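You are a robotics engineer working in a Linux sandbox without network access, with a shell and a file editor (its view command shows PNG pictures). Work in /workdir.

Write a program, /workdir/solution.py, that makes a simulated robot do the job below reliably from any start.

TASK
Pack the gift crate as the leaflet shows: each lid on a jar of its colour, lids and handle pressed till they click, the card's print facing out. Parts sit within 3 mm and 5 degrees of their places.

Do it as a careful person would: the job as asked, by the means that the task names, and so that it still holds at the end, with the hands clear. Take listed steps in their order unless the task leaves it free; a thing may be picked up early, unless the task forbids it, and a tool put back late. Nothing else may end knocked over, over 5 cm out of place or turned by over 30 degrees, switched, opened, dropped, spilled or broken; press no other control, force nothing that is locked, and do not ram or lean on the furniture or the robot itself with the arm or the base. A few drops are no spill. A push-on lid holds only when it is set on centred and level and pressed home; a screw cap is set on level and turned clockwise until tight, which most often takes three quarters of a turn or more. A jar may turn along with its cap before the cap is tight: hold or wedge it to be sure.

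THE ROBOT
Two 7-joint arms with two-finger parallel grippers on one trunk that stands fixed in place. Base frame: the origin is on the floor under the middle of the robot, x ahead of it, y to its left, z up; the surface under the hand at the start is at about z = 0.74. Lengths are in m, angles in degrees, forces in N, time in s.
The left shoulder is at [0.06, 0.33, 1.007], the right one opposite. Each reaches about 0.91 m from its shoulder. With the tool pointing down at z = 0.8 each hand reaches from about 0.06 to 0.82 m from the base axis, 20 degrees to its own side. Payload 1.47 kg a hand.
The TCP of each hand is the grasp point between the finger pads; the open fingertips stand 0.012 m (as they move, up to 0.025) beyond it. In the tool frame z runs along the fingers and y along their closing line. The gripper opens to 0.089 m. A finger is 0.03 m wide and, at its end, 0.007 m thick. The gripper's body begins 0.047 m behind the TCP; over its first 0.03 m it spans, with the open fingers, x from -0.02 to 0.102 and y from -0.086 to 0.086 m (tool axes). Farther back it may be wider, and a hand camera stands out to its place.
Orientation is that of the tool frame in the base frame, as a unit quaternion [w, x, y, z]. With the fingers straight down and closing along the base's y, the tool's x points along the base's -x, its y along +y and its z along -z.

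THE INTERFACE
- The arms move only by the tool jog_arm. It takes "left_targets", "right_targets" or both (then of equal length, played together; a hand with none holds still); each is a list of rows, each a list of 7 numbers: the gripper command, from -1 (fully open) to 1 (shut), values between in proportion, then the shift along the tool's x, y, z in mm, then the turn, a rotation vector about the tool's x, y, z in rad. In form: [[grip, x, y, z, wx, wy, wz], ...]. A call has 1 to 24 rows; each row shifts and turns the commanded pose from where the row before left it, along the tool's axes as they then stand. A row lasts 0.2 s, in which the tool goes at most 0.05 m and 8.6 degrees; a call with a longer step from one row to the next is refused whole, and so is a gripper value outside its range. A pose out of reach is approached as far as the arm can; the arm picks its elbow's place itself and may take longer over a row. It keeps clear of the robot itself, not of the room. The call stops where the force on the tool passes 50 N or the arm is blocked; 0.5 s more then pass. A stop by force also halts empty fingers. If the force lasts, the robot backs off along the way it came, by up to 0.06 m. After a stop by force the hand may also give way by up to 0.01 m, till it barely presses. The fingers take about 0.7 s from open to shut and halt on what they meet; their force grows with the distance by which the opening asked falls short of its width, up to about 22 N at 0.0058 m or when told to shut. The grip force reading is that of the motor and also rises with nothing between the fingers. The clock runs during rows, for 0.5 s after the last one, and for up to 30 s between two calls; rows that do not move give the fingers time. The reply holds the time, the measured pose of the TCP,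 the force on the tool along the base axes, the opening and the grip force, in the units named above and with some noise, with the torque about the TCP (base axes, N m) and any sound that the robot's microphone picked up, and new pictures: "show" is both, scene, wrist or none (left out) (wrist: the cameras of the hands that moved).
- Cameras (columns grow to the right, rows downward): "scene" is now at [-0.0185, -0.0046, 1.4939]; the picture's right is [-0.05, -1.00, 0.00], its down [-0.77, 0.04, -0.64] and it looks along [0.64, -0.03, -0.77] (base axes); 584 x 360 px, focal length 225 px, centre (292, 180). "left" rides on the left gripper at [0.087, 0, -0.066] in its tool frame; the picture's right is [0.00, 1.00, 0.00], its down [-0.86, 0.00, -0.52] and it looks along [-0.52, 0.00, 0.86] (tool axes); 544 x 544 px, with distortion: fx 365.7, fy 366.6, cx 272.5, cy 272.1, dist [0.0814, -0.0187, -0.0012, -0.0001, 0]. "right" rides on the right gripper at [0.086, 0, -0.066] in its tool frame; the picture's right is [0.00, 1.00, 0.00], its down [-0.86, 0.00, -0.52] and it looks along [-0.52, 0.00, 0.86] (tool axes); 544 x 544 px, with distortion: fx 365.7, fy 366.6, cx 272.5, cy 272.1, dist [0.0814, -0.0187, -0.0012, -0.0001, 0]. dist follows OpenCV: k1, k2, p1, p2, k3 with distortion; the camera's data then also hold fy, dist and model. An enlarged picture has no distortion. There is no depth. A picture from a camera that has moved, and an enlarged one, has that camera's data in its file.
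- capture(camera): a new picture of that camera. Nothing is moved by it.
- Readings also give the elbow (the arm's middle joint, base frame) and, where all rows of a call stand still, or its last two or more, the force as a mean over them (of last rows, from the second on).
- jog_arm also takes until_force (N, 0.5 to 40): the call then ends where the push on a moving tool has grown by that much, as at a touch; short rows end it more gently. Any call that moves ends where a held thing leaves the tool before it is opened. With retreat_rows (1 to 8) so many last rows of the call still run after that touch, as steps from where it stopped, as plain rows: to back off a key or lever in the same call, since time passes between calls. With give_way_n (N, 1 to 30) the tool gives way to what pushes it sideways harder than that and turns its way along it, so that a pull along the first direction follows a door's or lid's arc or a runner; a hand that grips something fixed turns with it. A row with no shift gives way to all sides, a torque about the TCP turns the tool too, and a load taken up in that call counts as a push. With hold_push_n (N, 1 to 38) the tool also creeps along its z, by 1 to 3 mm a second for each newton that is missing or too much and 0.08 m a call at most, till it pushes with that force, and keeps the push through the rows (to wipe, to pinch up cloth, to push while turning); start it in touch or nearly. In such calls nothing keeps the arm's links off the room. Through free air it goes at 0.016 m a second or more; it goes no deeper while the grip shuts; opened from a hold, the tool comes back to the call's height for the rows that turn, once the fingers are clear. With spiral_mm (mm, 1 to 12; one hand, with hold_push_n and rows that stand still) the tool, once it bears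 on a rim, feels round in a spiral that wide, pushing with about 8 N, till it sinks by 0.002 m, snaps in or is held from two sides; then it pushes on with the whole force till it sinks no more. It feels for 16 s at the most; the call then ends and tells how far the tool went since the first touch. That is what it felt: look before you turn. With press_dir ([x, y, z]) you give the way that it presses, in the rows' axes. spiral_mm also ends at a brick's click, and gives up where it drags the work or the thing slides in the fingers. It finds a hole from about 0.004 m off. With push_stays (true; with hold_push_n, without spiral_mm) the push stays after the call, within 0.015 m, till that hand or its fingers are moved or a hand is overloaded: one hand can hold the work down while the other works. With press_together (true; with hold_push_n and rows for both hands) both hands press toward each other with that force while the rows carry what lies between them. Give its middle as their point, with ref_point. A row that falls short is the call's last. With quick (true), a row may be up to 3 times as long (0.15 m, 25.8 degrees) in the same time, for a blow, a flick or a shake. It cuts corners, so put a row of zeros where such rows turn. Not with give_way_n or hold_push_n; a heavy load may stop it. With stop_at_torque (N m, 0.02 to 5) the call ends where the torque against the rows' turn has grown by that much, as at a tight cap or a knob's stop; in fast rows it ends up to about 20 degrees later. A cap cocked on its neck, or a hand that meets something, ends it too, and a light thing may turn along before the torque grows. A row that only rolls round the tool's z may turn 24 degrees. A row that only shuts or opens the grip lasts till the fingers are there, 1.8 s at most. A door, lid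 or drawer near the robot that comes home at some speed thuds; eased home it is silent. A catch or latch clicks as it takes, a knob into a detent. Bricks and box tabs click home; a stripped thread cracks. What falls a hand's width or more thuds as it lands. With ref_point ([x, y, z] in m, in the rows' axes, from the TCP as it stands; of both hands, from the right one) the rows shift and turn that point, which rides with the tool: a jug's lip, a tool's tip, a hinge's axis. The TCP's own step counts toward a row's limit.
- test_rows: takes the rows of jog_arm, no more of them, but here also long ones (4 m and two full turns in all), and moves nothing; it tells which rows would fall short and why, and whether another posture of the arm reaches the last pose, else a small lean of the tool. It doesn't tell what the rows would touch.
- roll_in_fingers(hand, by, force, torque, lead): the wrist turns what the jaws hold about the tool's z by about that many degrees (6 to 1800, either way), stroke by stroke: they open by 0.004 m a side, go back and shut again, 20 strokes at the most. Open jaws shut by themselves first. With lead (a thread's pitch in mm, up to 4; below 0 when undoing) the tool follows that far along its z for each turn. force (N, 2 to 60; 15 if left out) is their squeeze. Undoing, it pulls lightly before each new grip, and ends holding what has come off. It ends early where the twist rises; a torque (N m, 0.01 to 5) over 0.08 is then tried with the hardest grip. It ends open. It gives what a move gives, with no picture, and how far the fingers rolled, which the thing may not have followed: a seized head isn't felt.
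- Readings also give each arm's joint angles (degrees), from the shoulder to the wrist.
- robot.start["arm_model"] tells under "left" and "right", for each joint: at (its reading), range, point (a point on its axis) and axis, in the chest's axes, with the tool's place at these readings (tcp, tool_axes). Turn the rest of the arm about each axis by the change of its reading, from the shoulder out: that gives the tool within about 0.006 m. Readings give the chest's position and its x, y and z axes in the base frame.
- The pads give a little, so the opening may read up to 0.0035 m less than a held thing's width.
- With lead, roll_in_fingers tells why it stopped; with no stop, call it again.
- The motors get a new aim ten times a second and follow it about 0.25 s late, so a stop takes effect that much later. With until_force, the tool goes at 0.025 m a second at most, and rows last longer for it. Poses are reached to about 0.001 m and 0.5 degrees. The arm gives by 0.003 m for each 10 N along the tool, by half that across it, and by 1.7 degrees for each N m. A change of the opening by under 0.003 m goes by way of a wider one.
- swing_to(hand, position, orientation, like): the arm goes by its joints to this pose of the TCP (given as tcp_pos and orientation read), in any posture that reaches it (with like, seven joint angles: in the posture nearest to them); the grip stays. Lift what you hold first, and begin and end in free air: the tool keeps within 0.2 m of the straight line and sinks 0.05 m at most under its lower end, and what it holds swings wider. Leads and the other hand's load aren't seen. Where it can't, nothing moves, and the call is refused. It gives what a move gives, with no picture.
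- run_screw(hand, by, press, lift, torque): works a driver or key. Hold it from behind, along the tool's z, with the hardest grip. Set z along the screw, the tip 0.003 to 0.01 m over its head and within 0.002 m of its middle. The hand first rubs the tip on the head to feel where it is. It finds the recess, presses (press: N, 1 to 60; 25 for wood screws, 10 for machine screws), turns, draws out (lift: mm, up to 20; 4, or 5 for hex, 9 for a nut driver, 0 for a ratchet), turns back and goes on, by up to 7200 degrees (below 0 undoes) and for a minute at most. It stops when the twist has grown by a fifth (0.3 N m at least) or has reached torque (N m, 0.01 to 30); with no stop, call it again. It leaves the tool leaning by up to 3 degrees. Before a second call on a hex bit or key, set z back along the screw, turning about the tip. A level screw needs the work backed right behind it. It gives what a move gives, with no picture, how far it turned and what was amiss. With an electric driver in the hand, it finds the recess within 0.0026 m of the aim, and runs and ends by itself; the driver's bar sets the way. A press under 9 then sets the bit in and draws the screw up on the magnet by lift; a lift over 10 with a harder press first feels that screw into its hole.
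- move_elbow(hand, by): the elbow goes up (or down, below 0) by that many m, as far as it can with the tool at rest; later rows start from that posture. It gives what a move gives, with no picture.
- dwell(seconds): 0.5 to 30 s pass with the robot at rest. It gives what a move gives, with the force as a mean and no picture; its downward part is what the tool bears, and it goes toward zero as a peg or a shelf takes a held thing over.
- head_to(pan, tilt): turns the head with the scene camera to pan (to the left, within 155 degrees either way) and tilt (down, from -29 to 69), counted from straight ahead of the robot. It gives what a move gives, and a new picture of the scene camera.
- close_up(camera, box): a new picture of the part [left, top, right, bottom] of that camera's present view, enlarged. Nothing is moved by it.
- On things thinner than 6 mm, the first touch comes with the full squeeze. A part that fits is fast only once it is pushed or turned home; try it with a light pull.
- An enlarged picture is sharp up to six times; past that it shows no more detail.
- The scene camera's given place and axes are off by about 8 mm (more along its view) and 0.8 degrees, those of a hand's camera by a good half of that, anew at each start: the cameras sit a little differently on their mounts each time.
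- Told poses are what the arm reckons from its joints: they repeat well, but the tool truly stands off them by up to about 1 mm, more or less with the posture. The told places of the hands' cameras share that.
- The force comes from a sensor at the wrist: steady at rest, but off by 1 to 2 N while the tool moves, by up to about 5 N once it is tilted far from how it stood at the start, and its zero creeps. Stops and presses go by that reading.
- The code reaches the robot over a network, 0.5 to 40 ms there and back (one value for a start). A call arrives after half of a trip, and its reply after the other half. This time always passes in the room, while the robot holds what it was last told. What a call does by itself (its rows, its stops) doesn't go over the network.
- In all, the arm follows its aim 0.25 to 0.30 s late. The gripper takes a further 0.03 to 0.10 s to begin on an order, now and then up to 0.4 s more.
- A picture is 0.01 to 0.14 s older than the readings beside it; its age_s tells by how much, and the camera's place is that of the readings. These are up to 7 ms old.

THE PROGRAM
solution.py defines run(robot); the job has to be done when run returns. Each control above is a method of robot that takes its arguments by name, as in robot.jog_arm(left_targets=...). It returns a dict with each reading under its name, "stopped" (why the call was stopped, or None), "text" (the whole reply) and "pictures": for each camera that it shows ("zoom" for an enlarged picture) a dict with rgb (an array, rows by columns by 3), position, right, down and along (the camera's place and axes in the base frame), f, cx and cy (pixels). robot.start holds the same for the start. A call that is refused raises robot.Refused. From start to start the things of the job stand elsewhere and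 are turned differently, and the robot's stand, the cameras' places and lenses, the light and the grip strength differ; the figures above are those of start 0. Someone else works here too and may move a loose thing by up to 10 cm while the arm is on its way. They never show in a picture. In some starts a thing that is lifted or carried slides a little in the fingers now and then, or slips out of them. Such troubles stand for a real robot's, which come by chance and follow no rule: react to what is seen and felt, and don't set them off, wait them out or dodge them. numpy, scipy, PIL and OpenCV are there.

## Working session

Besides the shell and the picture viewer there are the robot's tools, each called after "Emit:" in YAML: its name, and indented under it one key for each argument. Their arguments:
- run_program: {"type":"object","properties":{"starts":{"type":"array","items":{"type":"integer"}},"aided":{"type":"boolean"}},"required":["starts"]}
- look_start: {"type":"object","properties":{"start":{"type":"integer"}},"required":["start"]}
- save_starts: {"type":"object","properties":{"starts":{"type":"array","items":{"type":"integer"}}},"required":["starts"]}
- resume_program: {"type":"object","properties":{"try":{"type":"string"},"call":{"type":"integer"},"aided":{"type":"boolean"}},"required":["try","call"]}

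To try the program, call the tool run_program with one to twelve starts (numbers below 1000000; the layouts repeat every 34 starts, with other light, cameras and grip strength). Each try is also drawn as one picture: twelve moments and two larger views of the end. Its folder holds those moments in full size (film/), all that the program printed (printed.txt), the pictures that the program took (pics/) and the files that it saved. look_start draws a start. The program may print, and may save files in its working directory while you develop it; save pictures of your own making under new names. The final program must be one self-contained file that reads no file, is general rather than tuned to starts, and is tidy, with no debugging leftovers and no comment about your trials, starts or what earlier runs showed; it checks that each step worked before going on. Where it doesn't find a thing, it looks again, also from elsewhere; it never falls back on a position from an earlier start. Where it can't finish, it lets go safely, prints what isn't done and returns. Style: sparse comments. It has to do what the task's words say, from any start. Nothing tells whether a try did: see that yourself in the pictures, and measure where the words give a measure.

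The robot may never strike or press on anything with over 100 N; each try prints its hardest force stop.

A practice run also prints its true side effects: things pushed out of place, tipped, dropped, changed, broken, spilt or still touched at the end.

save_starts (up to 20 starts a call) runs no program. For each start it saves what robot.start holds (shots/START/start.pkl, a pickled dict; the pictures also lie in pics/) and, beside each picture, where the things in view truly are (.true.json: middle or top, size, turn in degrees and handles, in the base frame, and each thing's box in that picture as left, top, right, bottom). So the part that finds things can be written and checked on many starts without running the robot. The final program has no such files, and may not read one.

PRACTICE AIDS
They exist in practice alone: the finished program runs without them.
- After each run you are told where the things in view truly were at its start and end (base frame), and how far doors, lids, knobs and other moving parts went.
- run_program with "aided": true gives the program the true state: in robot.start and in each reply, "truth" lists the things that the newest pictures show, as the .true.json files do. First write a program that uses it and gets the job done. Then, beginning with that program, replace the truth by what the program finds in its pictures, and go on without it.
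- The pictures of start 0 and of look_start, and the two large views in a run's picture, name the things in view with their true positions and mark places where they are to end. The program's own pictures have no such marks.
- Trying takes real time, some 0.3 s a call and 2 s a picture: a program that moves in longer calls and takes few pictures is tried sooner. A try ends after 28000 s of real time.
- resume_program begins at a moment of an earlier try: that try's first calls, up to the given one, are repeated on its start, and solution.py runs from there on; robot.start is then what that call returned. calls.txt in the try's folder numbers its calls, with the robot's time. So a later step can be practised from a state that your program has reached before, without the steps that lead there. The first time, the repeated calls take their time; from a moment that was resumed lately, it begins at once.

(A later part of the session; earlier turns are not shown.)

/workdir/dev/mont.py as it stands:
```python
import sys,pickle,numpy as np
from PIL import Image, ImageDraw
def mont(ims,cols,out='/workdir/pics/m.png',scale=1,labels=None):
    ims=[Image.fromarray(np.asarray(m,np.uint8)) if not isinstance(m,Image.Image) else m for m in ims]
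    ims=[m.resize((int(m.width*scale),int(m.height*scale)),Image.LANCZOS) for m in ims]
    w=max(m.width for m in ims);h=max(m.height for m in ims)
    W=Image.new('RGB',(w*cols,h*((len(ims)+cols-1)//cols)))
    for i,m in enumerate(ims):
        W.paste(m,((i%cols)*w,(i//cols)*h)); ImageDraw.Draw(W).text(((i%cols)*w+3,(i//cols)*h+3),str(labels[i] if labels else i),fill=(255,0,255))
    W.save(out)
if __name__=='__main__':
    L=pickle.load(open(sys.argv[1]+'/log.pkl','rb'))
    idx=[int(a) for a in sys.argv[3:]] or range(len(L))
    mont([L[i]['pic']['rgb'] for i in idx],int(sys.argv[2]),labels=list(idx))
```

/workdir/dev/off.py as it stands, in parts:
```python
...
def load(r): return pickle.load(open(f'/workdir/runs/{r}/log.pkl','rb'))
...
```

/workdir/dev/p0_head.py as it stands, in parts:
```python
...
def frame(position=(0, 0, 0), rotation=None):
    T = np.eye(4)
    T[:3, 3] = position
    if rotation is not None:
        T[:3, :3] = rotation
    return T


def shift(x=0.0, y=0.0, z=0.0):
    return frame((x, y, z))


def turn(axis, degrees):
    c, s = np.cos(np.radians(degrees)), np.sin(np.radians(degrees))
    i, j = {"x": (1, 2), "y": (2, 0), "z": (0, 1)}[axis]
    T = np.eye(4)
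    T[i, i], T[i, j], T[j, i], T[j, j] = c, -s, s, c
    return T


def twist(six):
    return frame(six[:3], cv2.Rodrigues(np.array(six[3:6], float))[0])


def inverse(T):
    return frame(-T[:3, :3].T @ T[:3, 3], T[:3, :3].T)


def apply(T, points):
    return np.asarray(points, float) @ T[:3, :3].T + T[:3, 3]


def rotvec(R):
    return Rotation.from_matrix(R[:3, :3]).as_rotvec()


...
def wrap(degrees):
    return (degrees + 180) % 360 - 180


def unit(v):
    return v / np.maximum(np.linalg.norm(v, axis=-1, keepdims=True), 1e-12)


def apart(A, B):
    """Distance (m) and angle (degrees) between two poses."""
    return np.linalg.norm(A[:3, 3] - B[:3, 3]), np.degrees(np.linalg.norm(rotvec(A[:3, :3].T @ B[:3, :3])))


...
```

```bash
cd /workdir; head -28 runs/010_start11/printed.txt | sed -E 's/\] \[[^]]*\]/]/' | cut -c1-150; python3 - <<'EOF'
import sys;sys.path.insert(0,'dev')
from off import *
L=load('010_start11')
print(len(L))
mont([L[i]['pic']['rgb'] for i in (0,4,7,10,13,15,5,14)],3,scale=.85)
EOF
```

```text
right go [ 0.562 -0.061  0.87 ] err [-0.6 -0.1 -0.7]  j4 99.8 [-0.1, 0.1, -0.1] []
right go [ 0.562 -0.061  0.845] err [ 0.5  0.2 14.6] stopped in row 9 (ri j4 100.1 [-0.6, 0.2, 0.6] ['heard: snap']
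right go [ 0.562 -0.061  0.845] err [ 0.5  0.2 14.6] stopped in row 6 (ri j4 100.4 [-0.8, -0.1, 1.2] []
right go [ 0.562 -0.061  0.845] err [ 0.7  0.2 14.6] stopped in row 8 (ri j4 100.5 [-0.6, -0.3, 1.4] []
dict_keys(['stopped', 'text', 't', 'left_tcp_pos', 'left_orientation', 'left_contact_force', 'left_moment', 'left_width', 'left_finger_force', 'left_j
right go [ 0.562 -0.061  0.97 ] err [-0.2 -0.4 -0.4]  j4 90.6 [-0.1, 0.0, -0.3] []
right go [ 0.609 -0.428  0.97 ] err [1.7 0.8 0.7]  j4 94.1 [-0.4, 0.7, -0.2] []
right go [ 0.609 -0.428  0.9  ] err [-1.1  0.  -1.1]  j4 102.1 [-0.3, 0.2, -0.3] []
right go [ 0.609 -0.428  0.868] err [0.7 0.2 1.3]  j4 103.7 [-0.4, 0.3, -0.1] []
right grip 1 0.018 27.8 [-0.1, 0.0, -0.1] t 266.8
right go [ 0.609 -0.428  0.9  ] err [-0.4 -0.3  0.2]  j4 101.9 [-0.5, 0.1, -0.6] []
right go [ 0.609 -0.428  1.   ] err [ 0.5 -0.1  0.7]  j4 90.5 [-0.5, 0.3, -0.9] []
   F  [-0.4, 0.1, -0.6] 0.018 27.8
right go [ 0.593 -0.061  1.   ] err [-1.   0.1 -1. ]  j4 78.3 [-0.3, -0.4, -1.0] []
right go [ 0.593 -0.061  0.92 ] err [-0.3  0.1  0.6]  j4 87.9 [-0.6, 0.3, -0.2] []
right go [ 0.593 -0.061  0.92 ] err [ 0.4 -0.2 -0.3]  j4 87.7 [-0.2, -0.1, -0.7] []
right go [ 0.593 -0.061  0.855] err [ 0.4  0.7 24.1] stopped in row 16 (r j4 90.5 [-0.7, 0.7, -1.9] ['heard: snap']
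   F  [-1.1, 0.7, -2.6] 0.018 27.6
right go [ 0.593  -0.061   0.8851] err [-0.5 -0.9 -1.2]  j4 90.5 [-0.5, 0.2, -6.1] []
   F  [-0.4, 0.1, -6.1] 0.018 27.8
right go [ 0.593  -0.061   0.8771] err [0.7 0.4 2. ]  j4 90.4 [-0.1, -0.2, -2.2] []
   F  [1.2, 0.5, -1.1] 0.018 27.9
right grip 0.2 0.0356 0.0 [-0.2, 0.0, -0.3] t 286.0
right go [ 0.593 -0.061  1.   ] err [-0.5 -0.3  0.5]  j4 78.1 [-0.1, 0.3, 0.1] []
right go [ 0.732 -0.332  0.95 ] err [-0.4 -0.2 -0.5]  j4 52.9 [-0.1, 0.4, 0.2] []
right go [ 0.732 -0.332  0.85 ] err [ 0.6 -0.8 -1.4]  j4 64.7 [-0.5, 0.1, 0.1] []
right go [ 0.732 -0.332  0.812] err [-0.8 -0.6  0.3]  j4 67.3 [-0.1, 0.2, 0.2] []
right grip 1 0.0028 25.0 [0.5, 0.0, 0.1] t 293.6
16
```

View /workdir/pics/m.png

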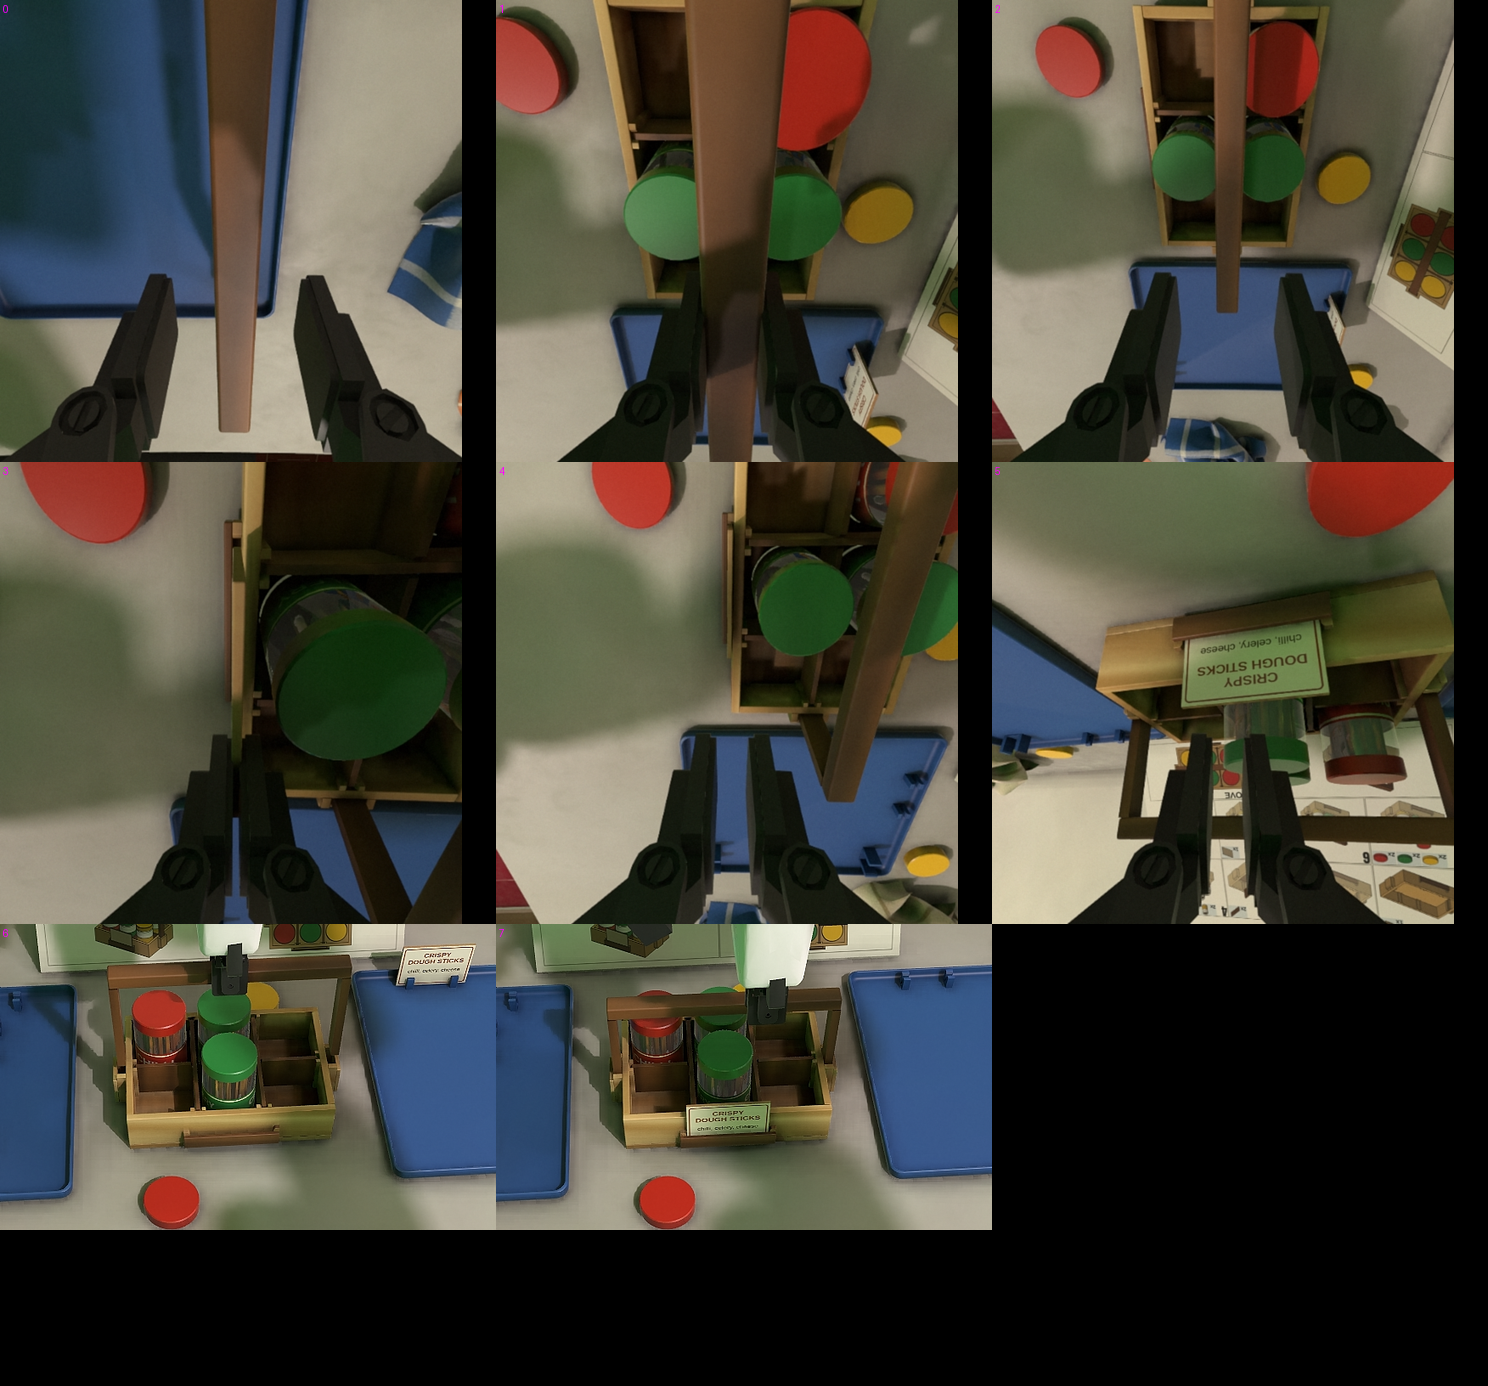

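```bash
cd /workdir
cd dev; cat > p1_model.py <<'EOF'

# ---------------------------------------------------------------- solids

TABLE = 0.74
TRAY_FLOOR = 0.004
DOWN = turn("y", 180)


@dataclass
class Solid:
    """A box, or a cylinder about its own z."""
    pose: np.ndarray
    half: np.ndarray
    round: bool = False

    def at(self, T):
        return Solid(T @ self.pose, self.half, self.round)

    def distance(self, points):
        q = np.abs((points - self.pose[:3, 3]) @ self.pose[:3, :3])
        if self.round:
            q = np.stack([np.hypot(q[..., 0], q[..., 1]), q[..., 2]], -1) - self.half[1:]
        else:
            q = q - self.half
        return np.linalg.norm(np.maximum(q, 0), axis=-1) + np.minimum(q.max(-1), 0)

    def hides(self, eye, points, grow=0.0):
        back = inverse(self.pose)
        o = apply(back, eye)
        d = apply(back, points) - o
        d = np.where(np.abs(d) < 1e-9, 1e-9, d)
        half = self.half + grow
        a, b = (-half - o) / d, (half - o) / d
        enter, leave = np.minimum(a, b).max(-1), np.maximum(a, b).min(-1)
        if self.round:
            dd = (d[..., :2] ** 2).sum(-1)
            mid = -(d[..., :2] @ o[:2]) / dd
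            chord = mid ** 2 - (o[:2] @ o[:2] - half[0] ** 2) / dd
            root = np.sqrt(np.maximum(chord, 0))
            enter, leave = np.maximum(enter, mid - root), np.minimum(leave, mid + root)
        return (enter < leave) & (enter < 1) & (leave > 0)

    def skin(self, spacing):
        axes = [np.linspace(-h, h, int(np.ceil(2 * h / spacing)) + 1) for h in self.half]
        p = np.stack(np.meshgrid(*axes), -1).reshape(-1, 3)
        p = p[(np.abs(p) > self.half - 1e-9).any(1)]
        if self.round:
            p[:, :2] = unit(p[:, :2]) * np.abs(p[:, :2]).max(1, keepdims=True)
        return apply(self.pose, p)


def block(x, y, z):
    """A box given by its extents in mm; a single number stands for plus and minus that."""
    ends = np.array([(-e, e) if np.isscalar(e) else sorted(e) for e in (x, y, z)]) / 1000
    return Solid(frame(ends.mean(1)), (ends[:, 1] - ends[:, 0]) / 2)


def drum(radius, z):
    return Solid(block(radius, radius, z).pose, block(radius, radius, z).half, True)


def link(a, b, width, thickness):
    """A bar between two points (mm) of the tool's y-z plane."""
    a, b = np.array([0, *a]) / 1000, np.array([0, *b]) / 1000
    pose = frame((a + b) / 2) @ turn("x", np.degrees(np.arctan2(b[2] - a[2], b[1] - a[1])))
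    return Solid(pose, np.array([width / 2000, np.linalg.norm(b - a) / 2, thickness / 2000]))


def fingertip(opening):
    """How far the fingertips stand beyond the TCP."""
    return np.sqrt(0.052 ** 2 - (opening / 2 - 0.010) ** 2) - 0.0268


def finger_solids(opening):
    w, tip = opening * 500, fingertip(opening) * 1000
    pivot = (w + 12, tip - 47)
    knuckle = (np.interp(w, (0, 22, 44), (48, 66, 81)), np.interp(w, (0, 22, 44), (-41, -50, -67)))
    one = [block(15, (w, w + 7), (tip - 40, tip)), block(8, (w + 7, w + 14), (tip - 42, tip - 8)),
           block(14, (w + 2, w + 20), (tip - 54, tip - 40)), link(pivot, (22, -52), 28, 12),
           link(pivot, knuckle, 16, 13), link(knuckle, (45, -82), 16, 14)]
    return one + [s.at(turn("z", 180)) for s in one]


PALM = [block((-24, 30), 54, (-90, -47)), block((-36, 38), 56, (-150, -90)), drum(50, (-200, -150)),
        drum(68, (-310, -190)), block((-56, -30), 16, (-126, -78))]
CAMERA_MOUNT = [block(14, 14, 14).at(shift(0.092, 0, -0.083) @ turn("y", -31)),
                block(30, 7, 7).at(shift(0.060, 0, -0.104) @ turn("y", -31))]


def hand_points(opening):
    pads = [s.skin(0.005) for s in finger_solids(opening)]
    return np.vstack(pads + [s.skin(0.014) for s in PALM + CAMERA_MOUNT])


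def clearance(points, solids, limit=0.03):
    """Smallest distance from the points to the solids, counted up to limit."""
    low, high = points.min(0) - limit, points.max(0) + limit
    best = limit
    for s in solids:
        size = np.abs(s.pose[:3, :3]) @ s.half
        a, b = s.pose[:3, 3] - size, s.pose[:3, 3] + size
        if (a < high).all() and (b > low).all():
            near = points[((points > a - limit) & (points < b + limit)).all(1)]
            if len(near):
                best = min(best, s.distance(near).min())
    return best

EOF
cat > p2_arm.py <<'EOF'

# ---------------------------------------------------------------- arms

MAX_OPENING = 0.0888
STRETCH = (0.19, 0.643)
ROLL_LIMIT = 166


class Trouble(Exception):
    """A step did not work; it may be tried again."""


def tool_pose(position, yaw, tilt=0.0):
    """Fingers down, turned about the vertical, then tilted about their closing line."""
    return frame(position) @ turn("z", yaw) @ DOWN @ turn("y", tilt)


def yaw_and_swing(T):
    q = Rotation.from_matrix((T @ DOWN)[:3, :3]).as_quat()
    yaw = np.degrees(2 * np.arctan2(q[2], q[3]))
    return yaw, rotvec(turn("z", -yaw) @ T @ DOWN)


def between(A, B, extra_turn=0, step=0.045):
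    """Poses from A (left out) to B; whatever is upright in the hand at both ends stays so."""
    (ya, sa), (yb, sb) = yaw_and_swing(A), yaw_and_swing(B)
    spin = wrap(yb - ya) + extra_turn
    angle = np.hypot(spin, np.degrees(np.linalg.norm(sb - sa)))
    n = int(max(1, np.ceil(apart(A, B)[0] / step - 1e-6), np.ceil(angle / 7.5)))
    return [frame(A[:3, 3] + f * (B[:3, 3] - A[:3, 3])) @ turn("z", ya + f * spin)
            @ twist([0, 0, 0, *(sa + f * (sb - sa))]) @ DOWN for f in np.arange(1, n + 1) / n]


class Arm:
    def __init__(self, robot, side, readings):
        self.robot, self.side, self.readings = robot, side, readings
        self.sign = 1 if side == "left" else -1
        self.shoulder = np.array(readings["chest position"]) + robot.start["arm_model"][side]["point"][0]
        self.rest = tool_pose((0.34, 0.60 * self.sign, 1.03), 130 * self.sign)
        self.aim = self.pose
        self.command = -1.0
        self.heard = ""
        self.load = None
        self.grasp = None

    @property
    def pose(self):
        w, x, y, z = self.readings[self.side + "_orientation"]
        return frame(self.readings[self.side + "_tcp_pos"], Rotation.from_quat([x, y, z, w]).as_matrix())

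    @property
    def opening(self):
        return self.readings[self.side + "_width"]

    def posture(self, T):
        """Distance from shoulder to wrist, and the last joint's angle, with the elbow up."""
        x, y, z = (T[:3, 3] - 0.247 * T[:3, 2] - self.shoulder) @ T[:3, :3]
        return np.hypot(z, np.hypot(x, y) - 0.0757), self.sign * np.degrees(np.arctan2(y, x))

    def reaches(self, T, spare=0.0):
        stretch, roll = self.posture(T)
        return STRETCH[0] + spare < stretch < STRETCH[1] - spare and abs(roll) < ROLL_LIMIT

    def drawn_in(self, T):
        """The nearest pose at the same height that the arm can stretch to."""
        inward = unit((self.shoulder - T[:3, 3]) * [1, 1, 0]) * 0.004
        for _ in range(60):
            if self.posture(T)[0] < STRETCH[1] - 0.003:
                break
            T = frame(inward) @ T
        return T

    def note(self, reply):
        self.readings.update({k: v for k, v in reply.items() if k != "pictures"})
        self.heard += str(reply.get("heard", ""))
        return reply

    def follow(self, poses, **options):
        """Runs through the poses, one row each; returns why the arm stopped, if it did."""
        for i in range(0, len(poses), 24):
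            rows = []
            for T in poses[i:i + 24]:
                step = inverse(self.aim) @ T
                rows.append([self.command, *(step[:3, 3] * 1000).tolist(), *rotvec(step).tolist()])
                self.aim = T
            reply = self.note(self.robot.jog_arm(**{self.side + "_targets": rows}, **options))
            miss = inverse(self.aim) @ self.pose
            if reply["stopped"] or np.greater(apart(self.aim, self.pose), (0.005, 2.5)).any():
                self.aim = self.pose
                return reply["stopped"] or "fell short"
            self.aim = self.aim @ twist(0.5 * np.r_[miss[:3, 3], rotvec(miss)])
        return None

    def move(self, T, step=0.045, **options):
        return self.follow(between(self.aim, T, step=step), **options)

    def settle(self, T, tolerance=0.0005):
        for _ in range(4):
            if np.less(apart(self.pose, T), (tolerance, 0.4)).all():
                return
            if self.move(T, step=0.02):
                raise Trouble("the hand did not get to its pose")

    def swing(self, T):
        wrist = T[:3, 3] - 0.247 * T[:3, 2] - self.shoulder
        like = [-self.sign * np.degrees(np.arctan2(wrist[1], wrist[0])), 10, 0, 100, 0, 75, self.posture(T)[1]]
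        x, y, z, w = Rotation.from_matrix(T[:3, :3]).as_quat().tolist()
        self.note(self.robot.swing_to(hand=self.side, position=T[:3, 3].tolist(), orientation=[w, x, y, z],
                                      like=[float(a) for a in like]))
        self.aim = self.pose

    def open_to(self, opening):
        self.command = float(np.clip(1 - 2 * opening / MAX_OPENING, -1, 1))
        self.note(self.robot.jog_arm(**{self.side + "_targets": [[self.command, 0, 0, 0, 0, 0, 0]]}))

EOF
cat > d1.py <<'EOF'
import pickle
def run(robot):
    rd=dict(robot.start);log=[]
    L,R=Arm(robot,'left',rd),Arm(robot,'right',rd)
    def pic(h,box=None,tag=''):
        r=robot.close_up(camera=h,box=box) if box else robot.capture(camera=h)
        P=r['pictures']['zoom' if box else h]
        log.append(dict(h=h,tag=tag,pic=P,state={k:v for k,v in rd.items() if k not in('pictures','arm_model','text','truth')},truth=r.get('truth')))
        return P
    for a in(L,R):
        a.swing(a.rest);print(rd[a.side+'_joint angles'],apart(a.pose,a.rest))
    r=L.note(robot.head_to(pan=-6.,tilt=52.));S=r['pictures']['scene']
    def box(x,y):
        c=(np.array([[a,b,z] for a in x for b in y for z in(.74,.83)])-S['position'])@np.array([S['right'],S['down'],S['along']]).T
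        uv=c[:,:2]/c[:,2:]*S['f']+[S['cx'],S['cy']]
        return [int(v) for v in np.clip(np.r_[uv.min(0),uv.max(0)],0,[584,360,584,360])]
    pic('scene',box((.27,.97),(-.66,.46)),'all')
    for x in((.27,.62),(.55,.97)):
        for y in((-.68,-.05),(-.15,.48)): pic('scene',box(x,y),'tile')
    c=[t for t in log[0]['truth'] if t['name']=='gift crate'][0]['centre']
    for a in(R,L):
        az=np.degrees(np.arctan2(*(np.array(c)-a.shoulder)[1::-1]))
        targets=[(np.array([c[0],c[1],.78]),az+a.sign*rho,d,'cal') for rho,d in((180,.26),(90,.22),(20,.30),(270,.24))]
        targets+=[(np.array([.5,a.sign*.2-.1,.74]),a.sign*160,.42,'survey'),(np.array([.75,a.sign*.3-.1,.74]),a.sign*160,.40,'survey')]
        for p,yaw,d,tag in targets:
            for tilt in(0,10,-10,20,-20,30,-30,40,50,60):
                T=tool_pose(p,yaw,tilt)@turn('y',-31.)@shift(0,0,-d)@turn('y',31.)@shift(-.087,0,.066)@np.eye(4)
                T=T if True else T
                if a.reaches(T,.005):break
            else:
                T=a.drawn_in(tool_pose(p,yaw,0)@turn('y',-31.)@shift(0,0,-d)@turn('y',31.)@shift(-.087,0,.066));tilt=None
            if T[2,3]<.91: T=a.drawn_in(shift(0,0,.91-T[2,3])@T)
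            for e in(0,360,-360):
                path=between(a.aim,T,e)
                j=np.array([a.posture(P)[1] for P in [a.aim]+path])
                if np.abs(np.diff(j)).max()<90:break
            s=a.follow(path);print(a.side,tag,tilt,np.round(T[:3,3],3),np.round(a.posture(T),3),rd[a.side+'_joint angles'],s)
            pic(a.side,None,tag)
        a.swing(a.rest)
    pickle.dump(log,open('log.pkl','wb'))
EOF
cat p0_head.py p1_model.py p2_arm.py d1.py > ../solution.py
```

```text
(no output)
```

Emit:
run_program:
  starts: [14]
  aided: true

```text
start 14: the program ran to its end; ended at 58 s after 35 calls; force stops 0; side effects: none; picture: runs/011_start14/film.png
truly, at the start (base frame, m): gift crate middle [0.7, -0.155, 0.764], turned -1.0 degrees; long divider middle [0.778, 0.17, 0.766], turned -90.0 degrees; short divider middle [0.704, 0.17, 0.766], turned 0.0 degrees; short divider middle [0.741, 0.17, 0.766], turned 0.0 degrees; chilli jar middle [0.645, 0.077, 0.786], turned 16.0 degrees; chilli jar middle [0.659, -0.022, 0.782], turned 41.0 degrees; celery jar middle [0.895, 0.197, 0.782], turned 0.0 degrees; celery jar middle [0.455, 0.005, 0.782], turned -164.0 degrees; cheese jar middle [0.468, 0.18, 0.782], turned -171.0 degrees; cheese jar middle [0.585, 0.211, 0.786], turned 115.0 degrees; gift card middle [0.787, -0.354, 0.774], turned -91.0 degrees; red lid middle [0.401, -0.357, 0.746], turned 110.0 degrees; red lid middle [0.673, -0.303, 0.75], turned -46.0 degrees; green lid middle [0.515, -0.194, 0.746], turned 116.0 degrees; green lid middle [0.565, -0.307, 0.75], turned 32.0 degrees; yellow lid middle [0.831, -0.435, 0.746], turned -94.0 degrees
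truly, at the end (base frame, m): gift crate middle [0.7, -0.155, 0.764], turned -1.0 degrees; long divider middle [0.778, 0.17, 0.766], turned -90.0 degrees; short divider middle [0.704, 0.17, 0.766], turned 0.0 degrees; short divider middle [0.741, 0.17, 0.766], turned 0.0 degrees; chilli jar middle [0.645, 0.077, 0.786], turned 16.0 degrees; chilli jar middle [0.659, -0.022, 0.782], turned 41.0 degrees; celery jar middle [0.895, 0.197, 0.782], turned 0.0 degrees; celery jar middle [0.455, 0.005, 0.782], turned -164.0 degrees; cheese jar middle [0.468, 0.18, 0.782], turned -171.0 degrees; cheese jar middle [0.585, 0.211, 0.786], turned 115.0 degrees; gift card middle [0.787, -0.354, 0.774], turned -91.0 degrees; red lid middle [0.401, -0.357, 0.746], turned 110.0 degrees; red lid middle [0.673, -0.303, 0.75], turned -46.0 degrees; green lid middle [0.515, -0.194, 0.746], turned 116.0 degrees; green lid middle [0.565, -0.307, 0.75], turned 32.0 degrees; yellow lid middle [0.831, -0.435, 0.746], turned -94.0 degrees
[-41.2, -17.2, -2.5, 124.0, -0.7, 73.4, -93.2] (np.float64(0.00022360679774995434), np.float64(0.30524190818148034))
[-41.6, -17.2, -2.1, 124.2, -0.4, 73.1, -93.5] (np.float64(0.0004898979485565817), np.float64(0.2620073776707592))
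right cal 10 [ 0.718 -0.15   0.943] [0.589 0.   ] [-0.3, 38.5, 23.4, 72.5, -16.9, 62.5, 8.5] None
right cal 0 [ 0.693 -0.13   0.91 ] [  0.607 -87.729] [-3.2, 47.8, 36.2, 64.3, -26.9, 75.4, -75.1] None
right cal 0 [ 0.633 -0.149  0.971] [   0.566 -157.796] [-21.2, 36.7, 55.3, 81.1, -30.2, 77.5, -140.2] None
right cal 0 [ 0.71 -0.19  0.92] [ 0.61  86.842] [7.4, 43.1, 7.9, 63.0, -5.7, 74.3, 89.7] None
right survey 0 [ 0.622 -0.256  1.034] [  0.562 -12.48 ] [-10.5, 18.5, 22.3, 83.7, -7.0, 78.9, -8.1] None
right survey 20 [ 0.766 -0.394  1.041] [  0.612 -26.161] [-20.6, 36.8, 21.6, 61.7, -4.9, 65.4, -24.0] None
left cal 30 [ 0.67  -0.132  0.939] [0.586 0.   ] [19.4, 44.5, 26.5, 73.1, -27.8, 37.7, 15.1] None
left cal None [ 0.6   -0.108  0.91 ] [  0.638 -88.124] [24.3, 59.0, 38.5, 44.0, -32.9, 84.7, -77.3] None
left cal -10 [ 0.605 -0.126  0.957] [   0.623 -156.651] [18.5, 53.4, 48.8, 54.0, -43.6, 77.7, -140.3] None
left cal None [ 0.63  -0.062  0.92 ] [ 0.637 87.39 ] [35.0, 65.2, 33.7, 22.6, -38.3, 95.1, -91.8] fell short
left survey 0 [0.622 0.056 1.034] [0.614 6.038] [11.3, 34.6, 24.8, 60.5, -13.9, 87.6, 12.7] None
left survey 20 [0.766 0.194 1.041] [ 0.614 -9.511] [-4.7, 38.1, 25.1, 60.7, -14.2, 64.2, -3.3] None
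```

```bash
cd /workdir; python3 - <<'EOF'
import sys;sys.path.insert(0,'dev')
from off import *
L=load('011_start14')
mont([l['pic']['rgb'] for l in L[:3]]+[l['pic']['rgb'] for l in L[5:]],5,scale=.55)
EOF
```

```text
(no output)
```

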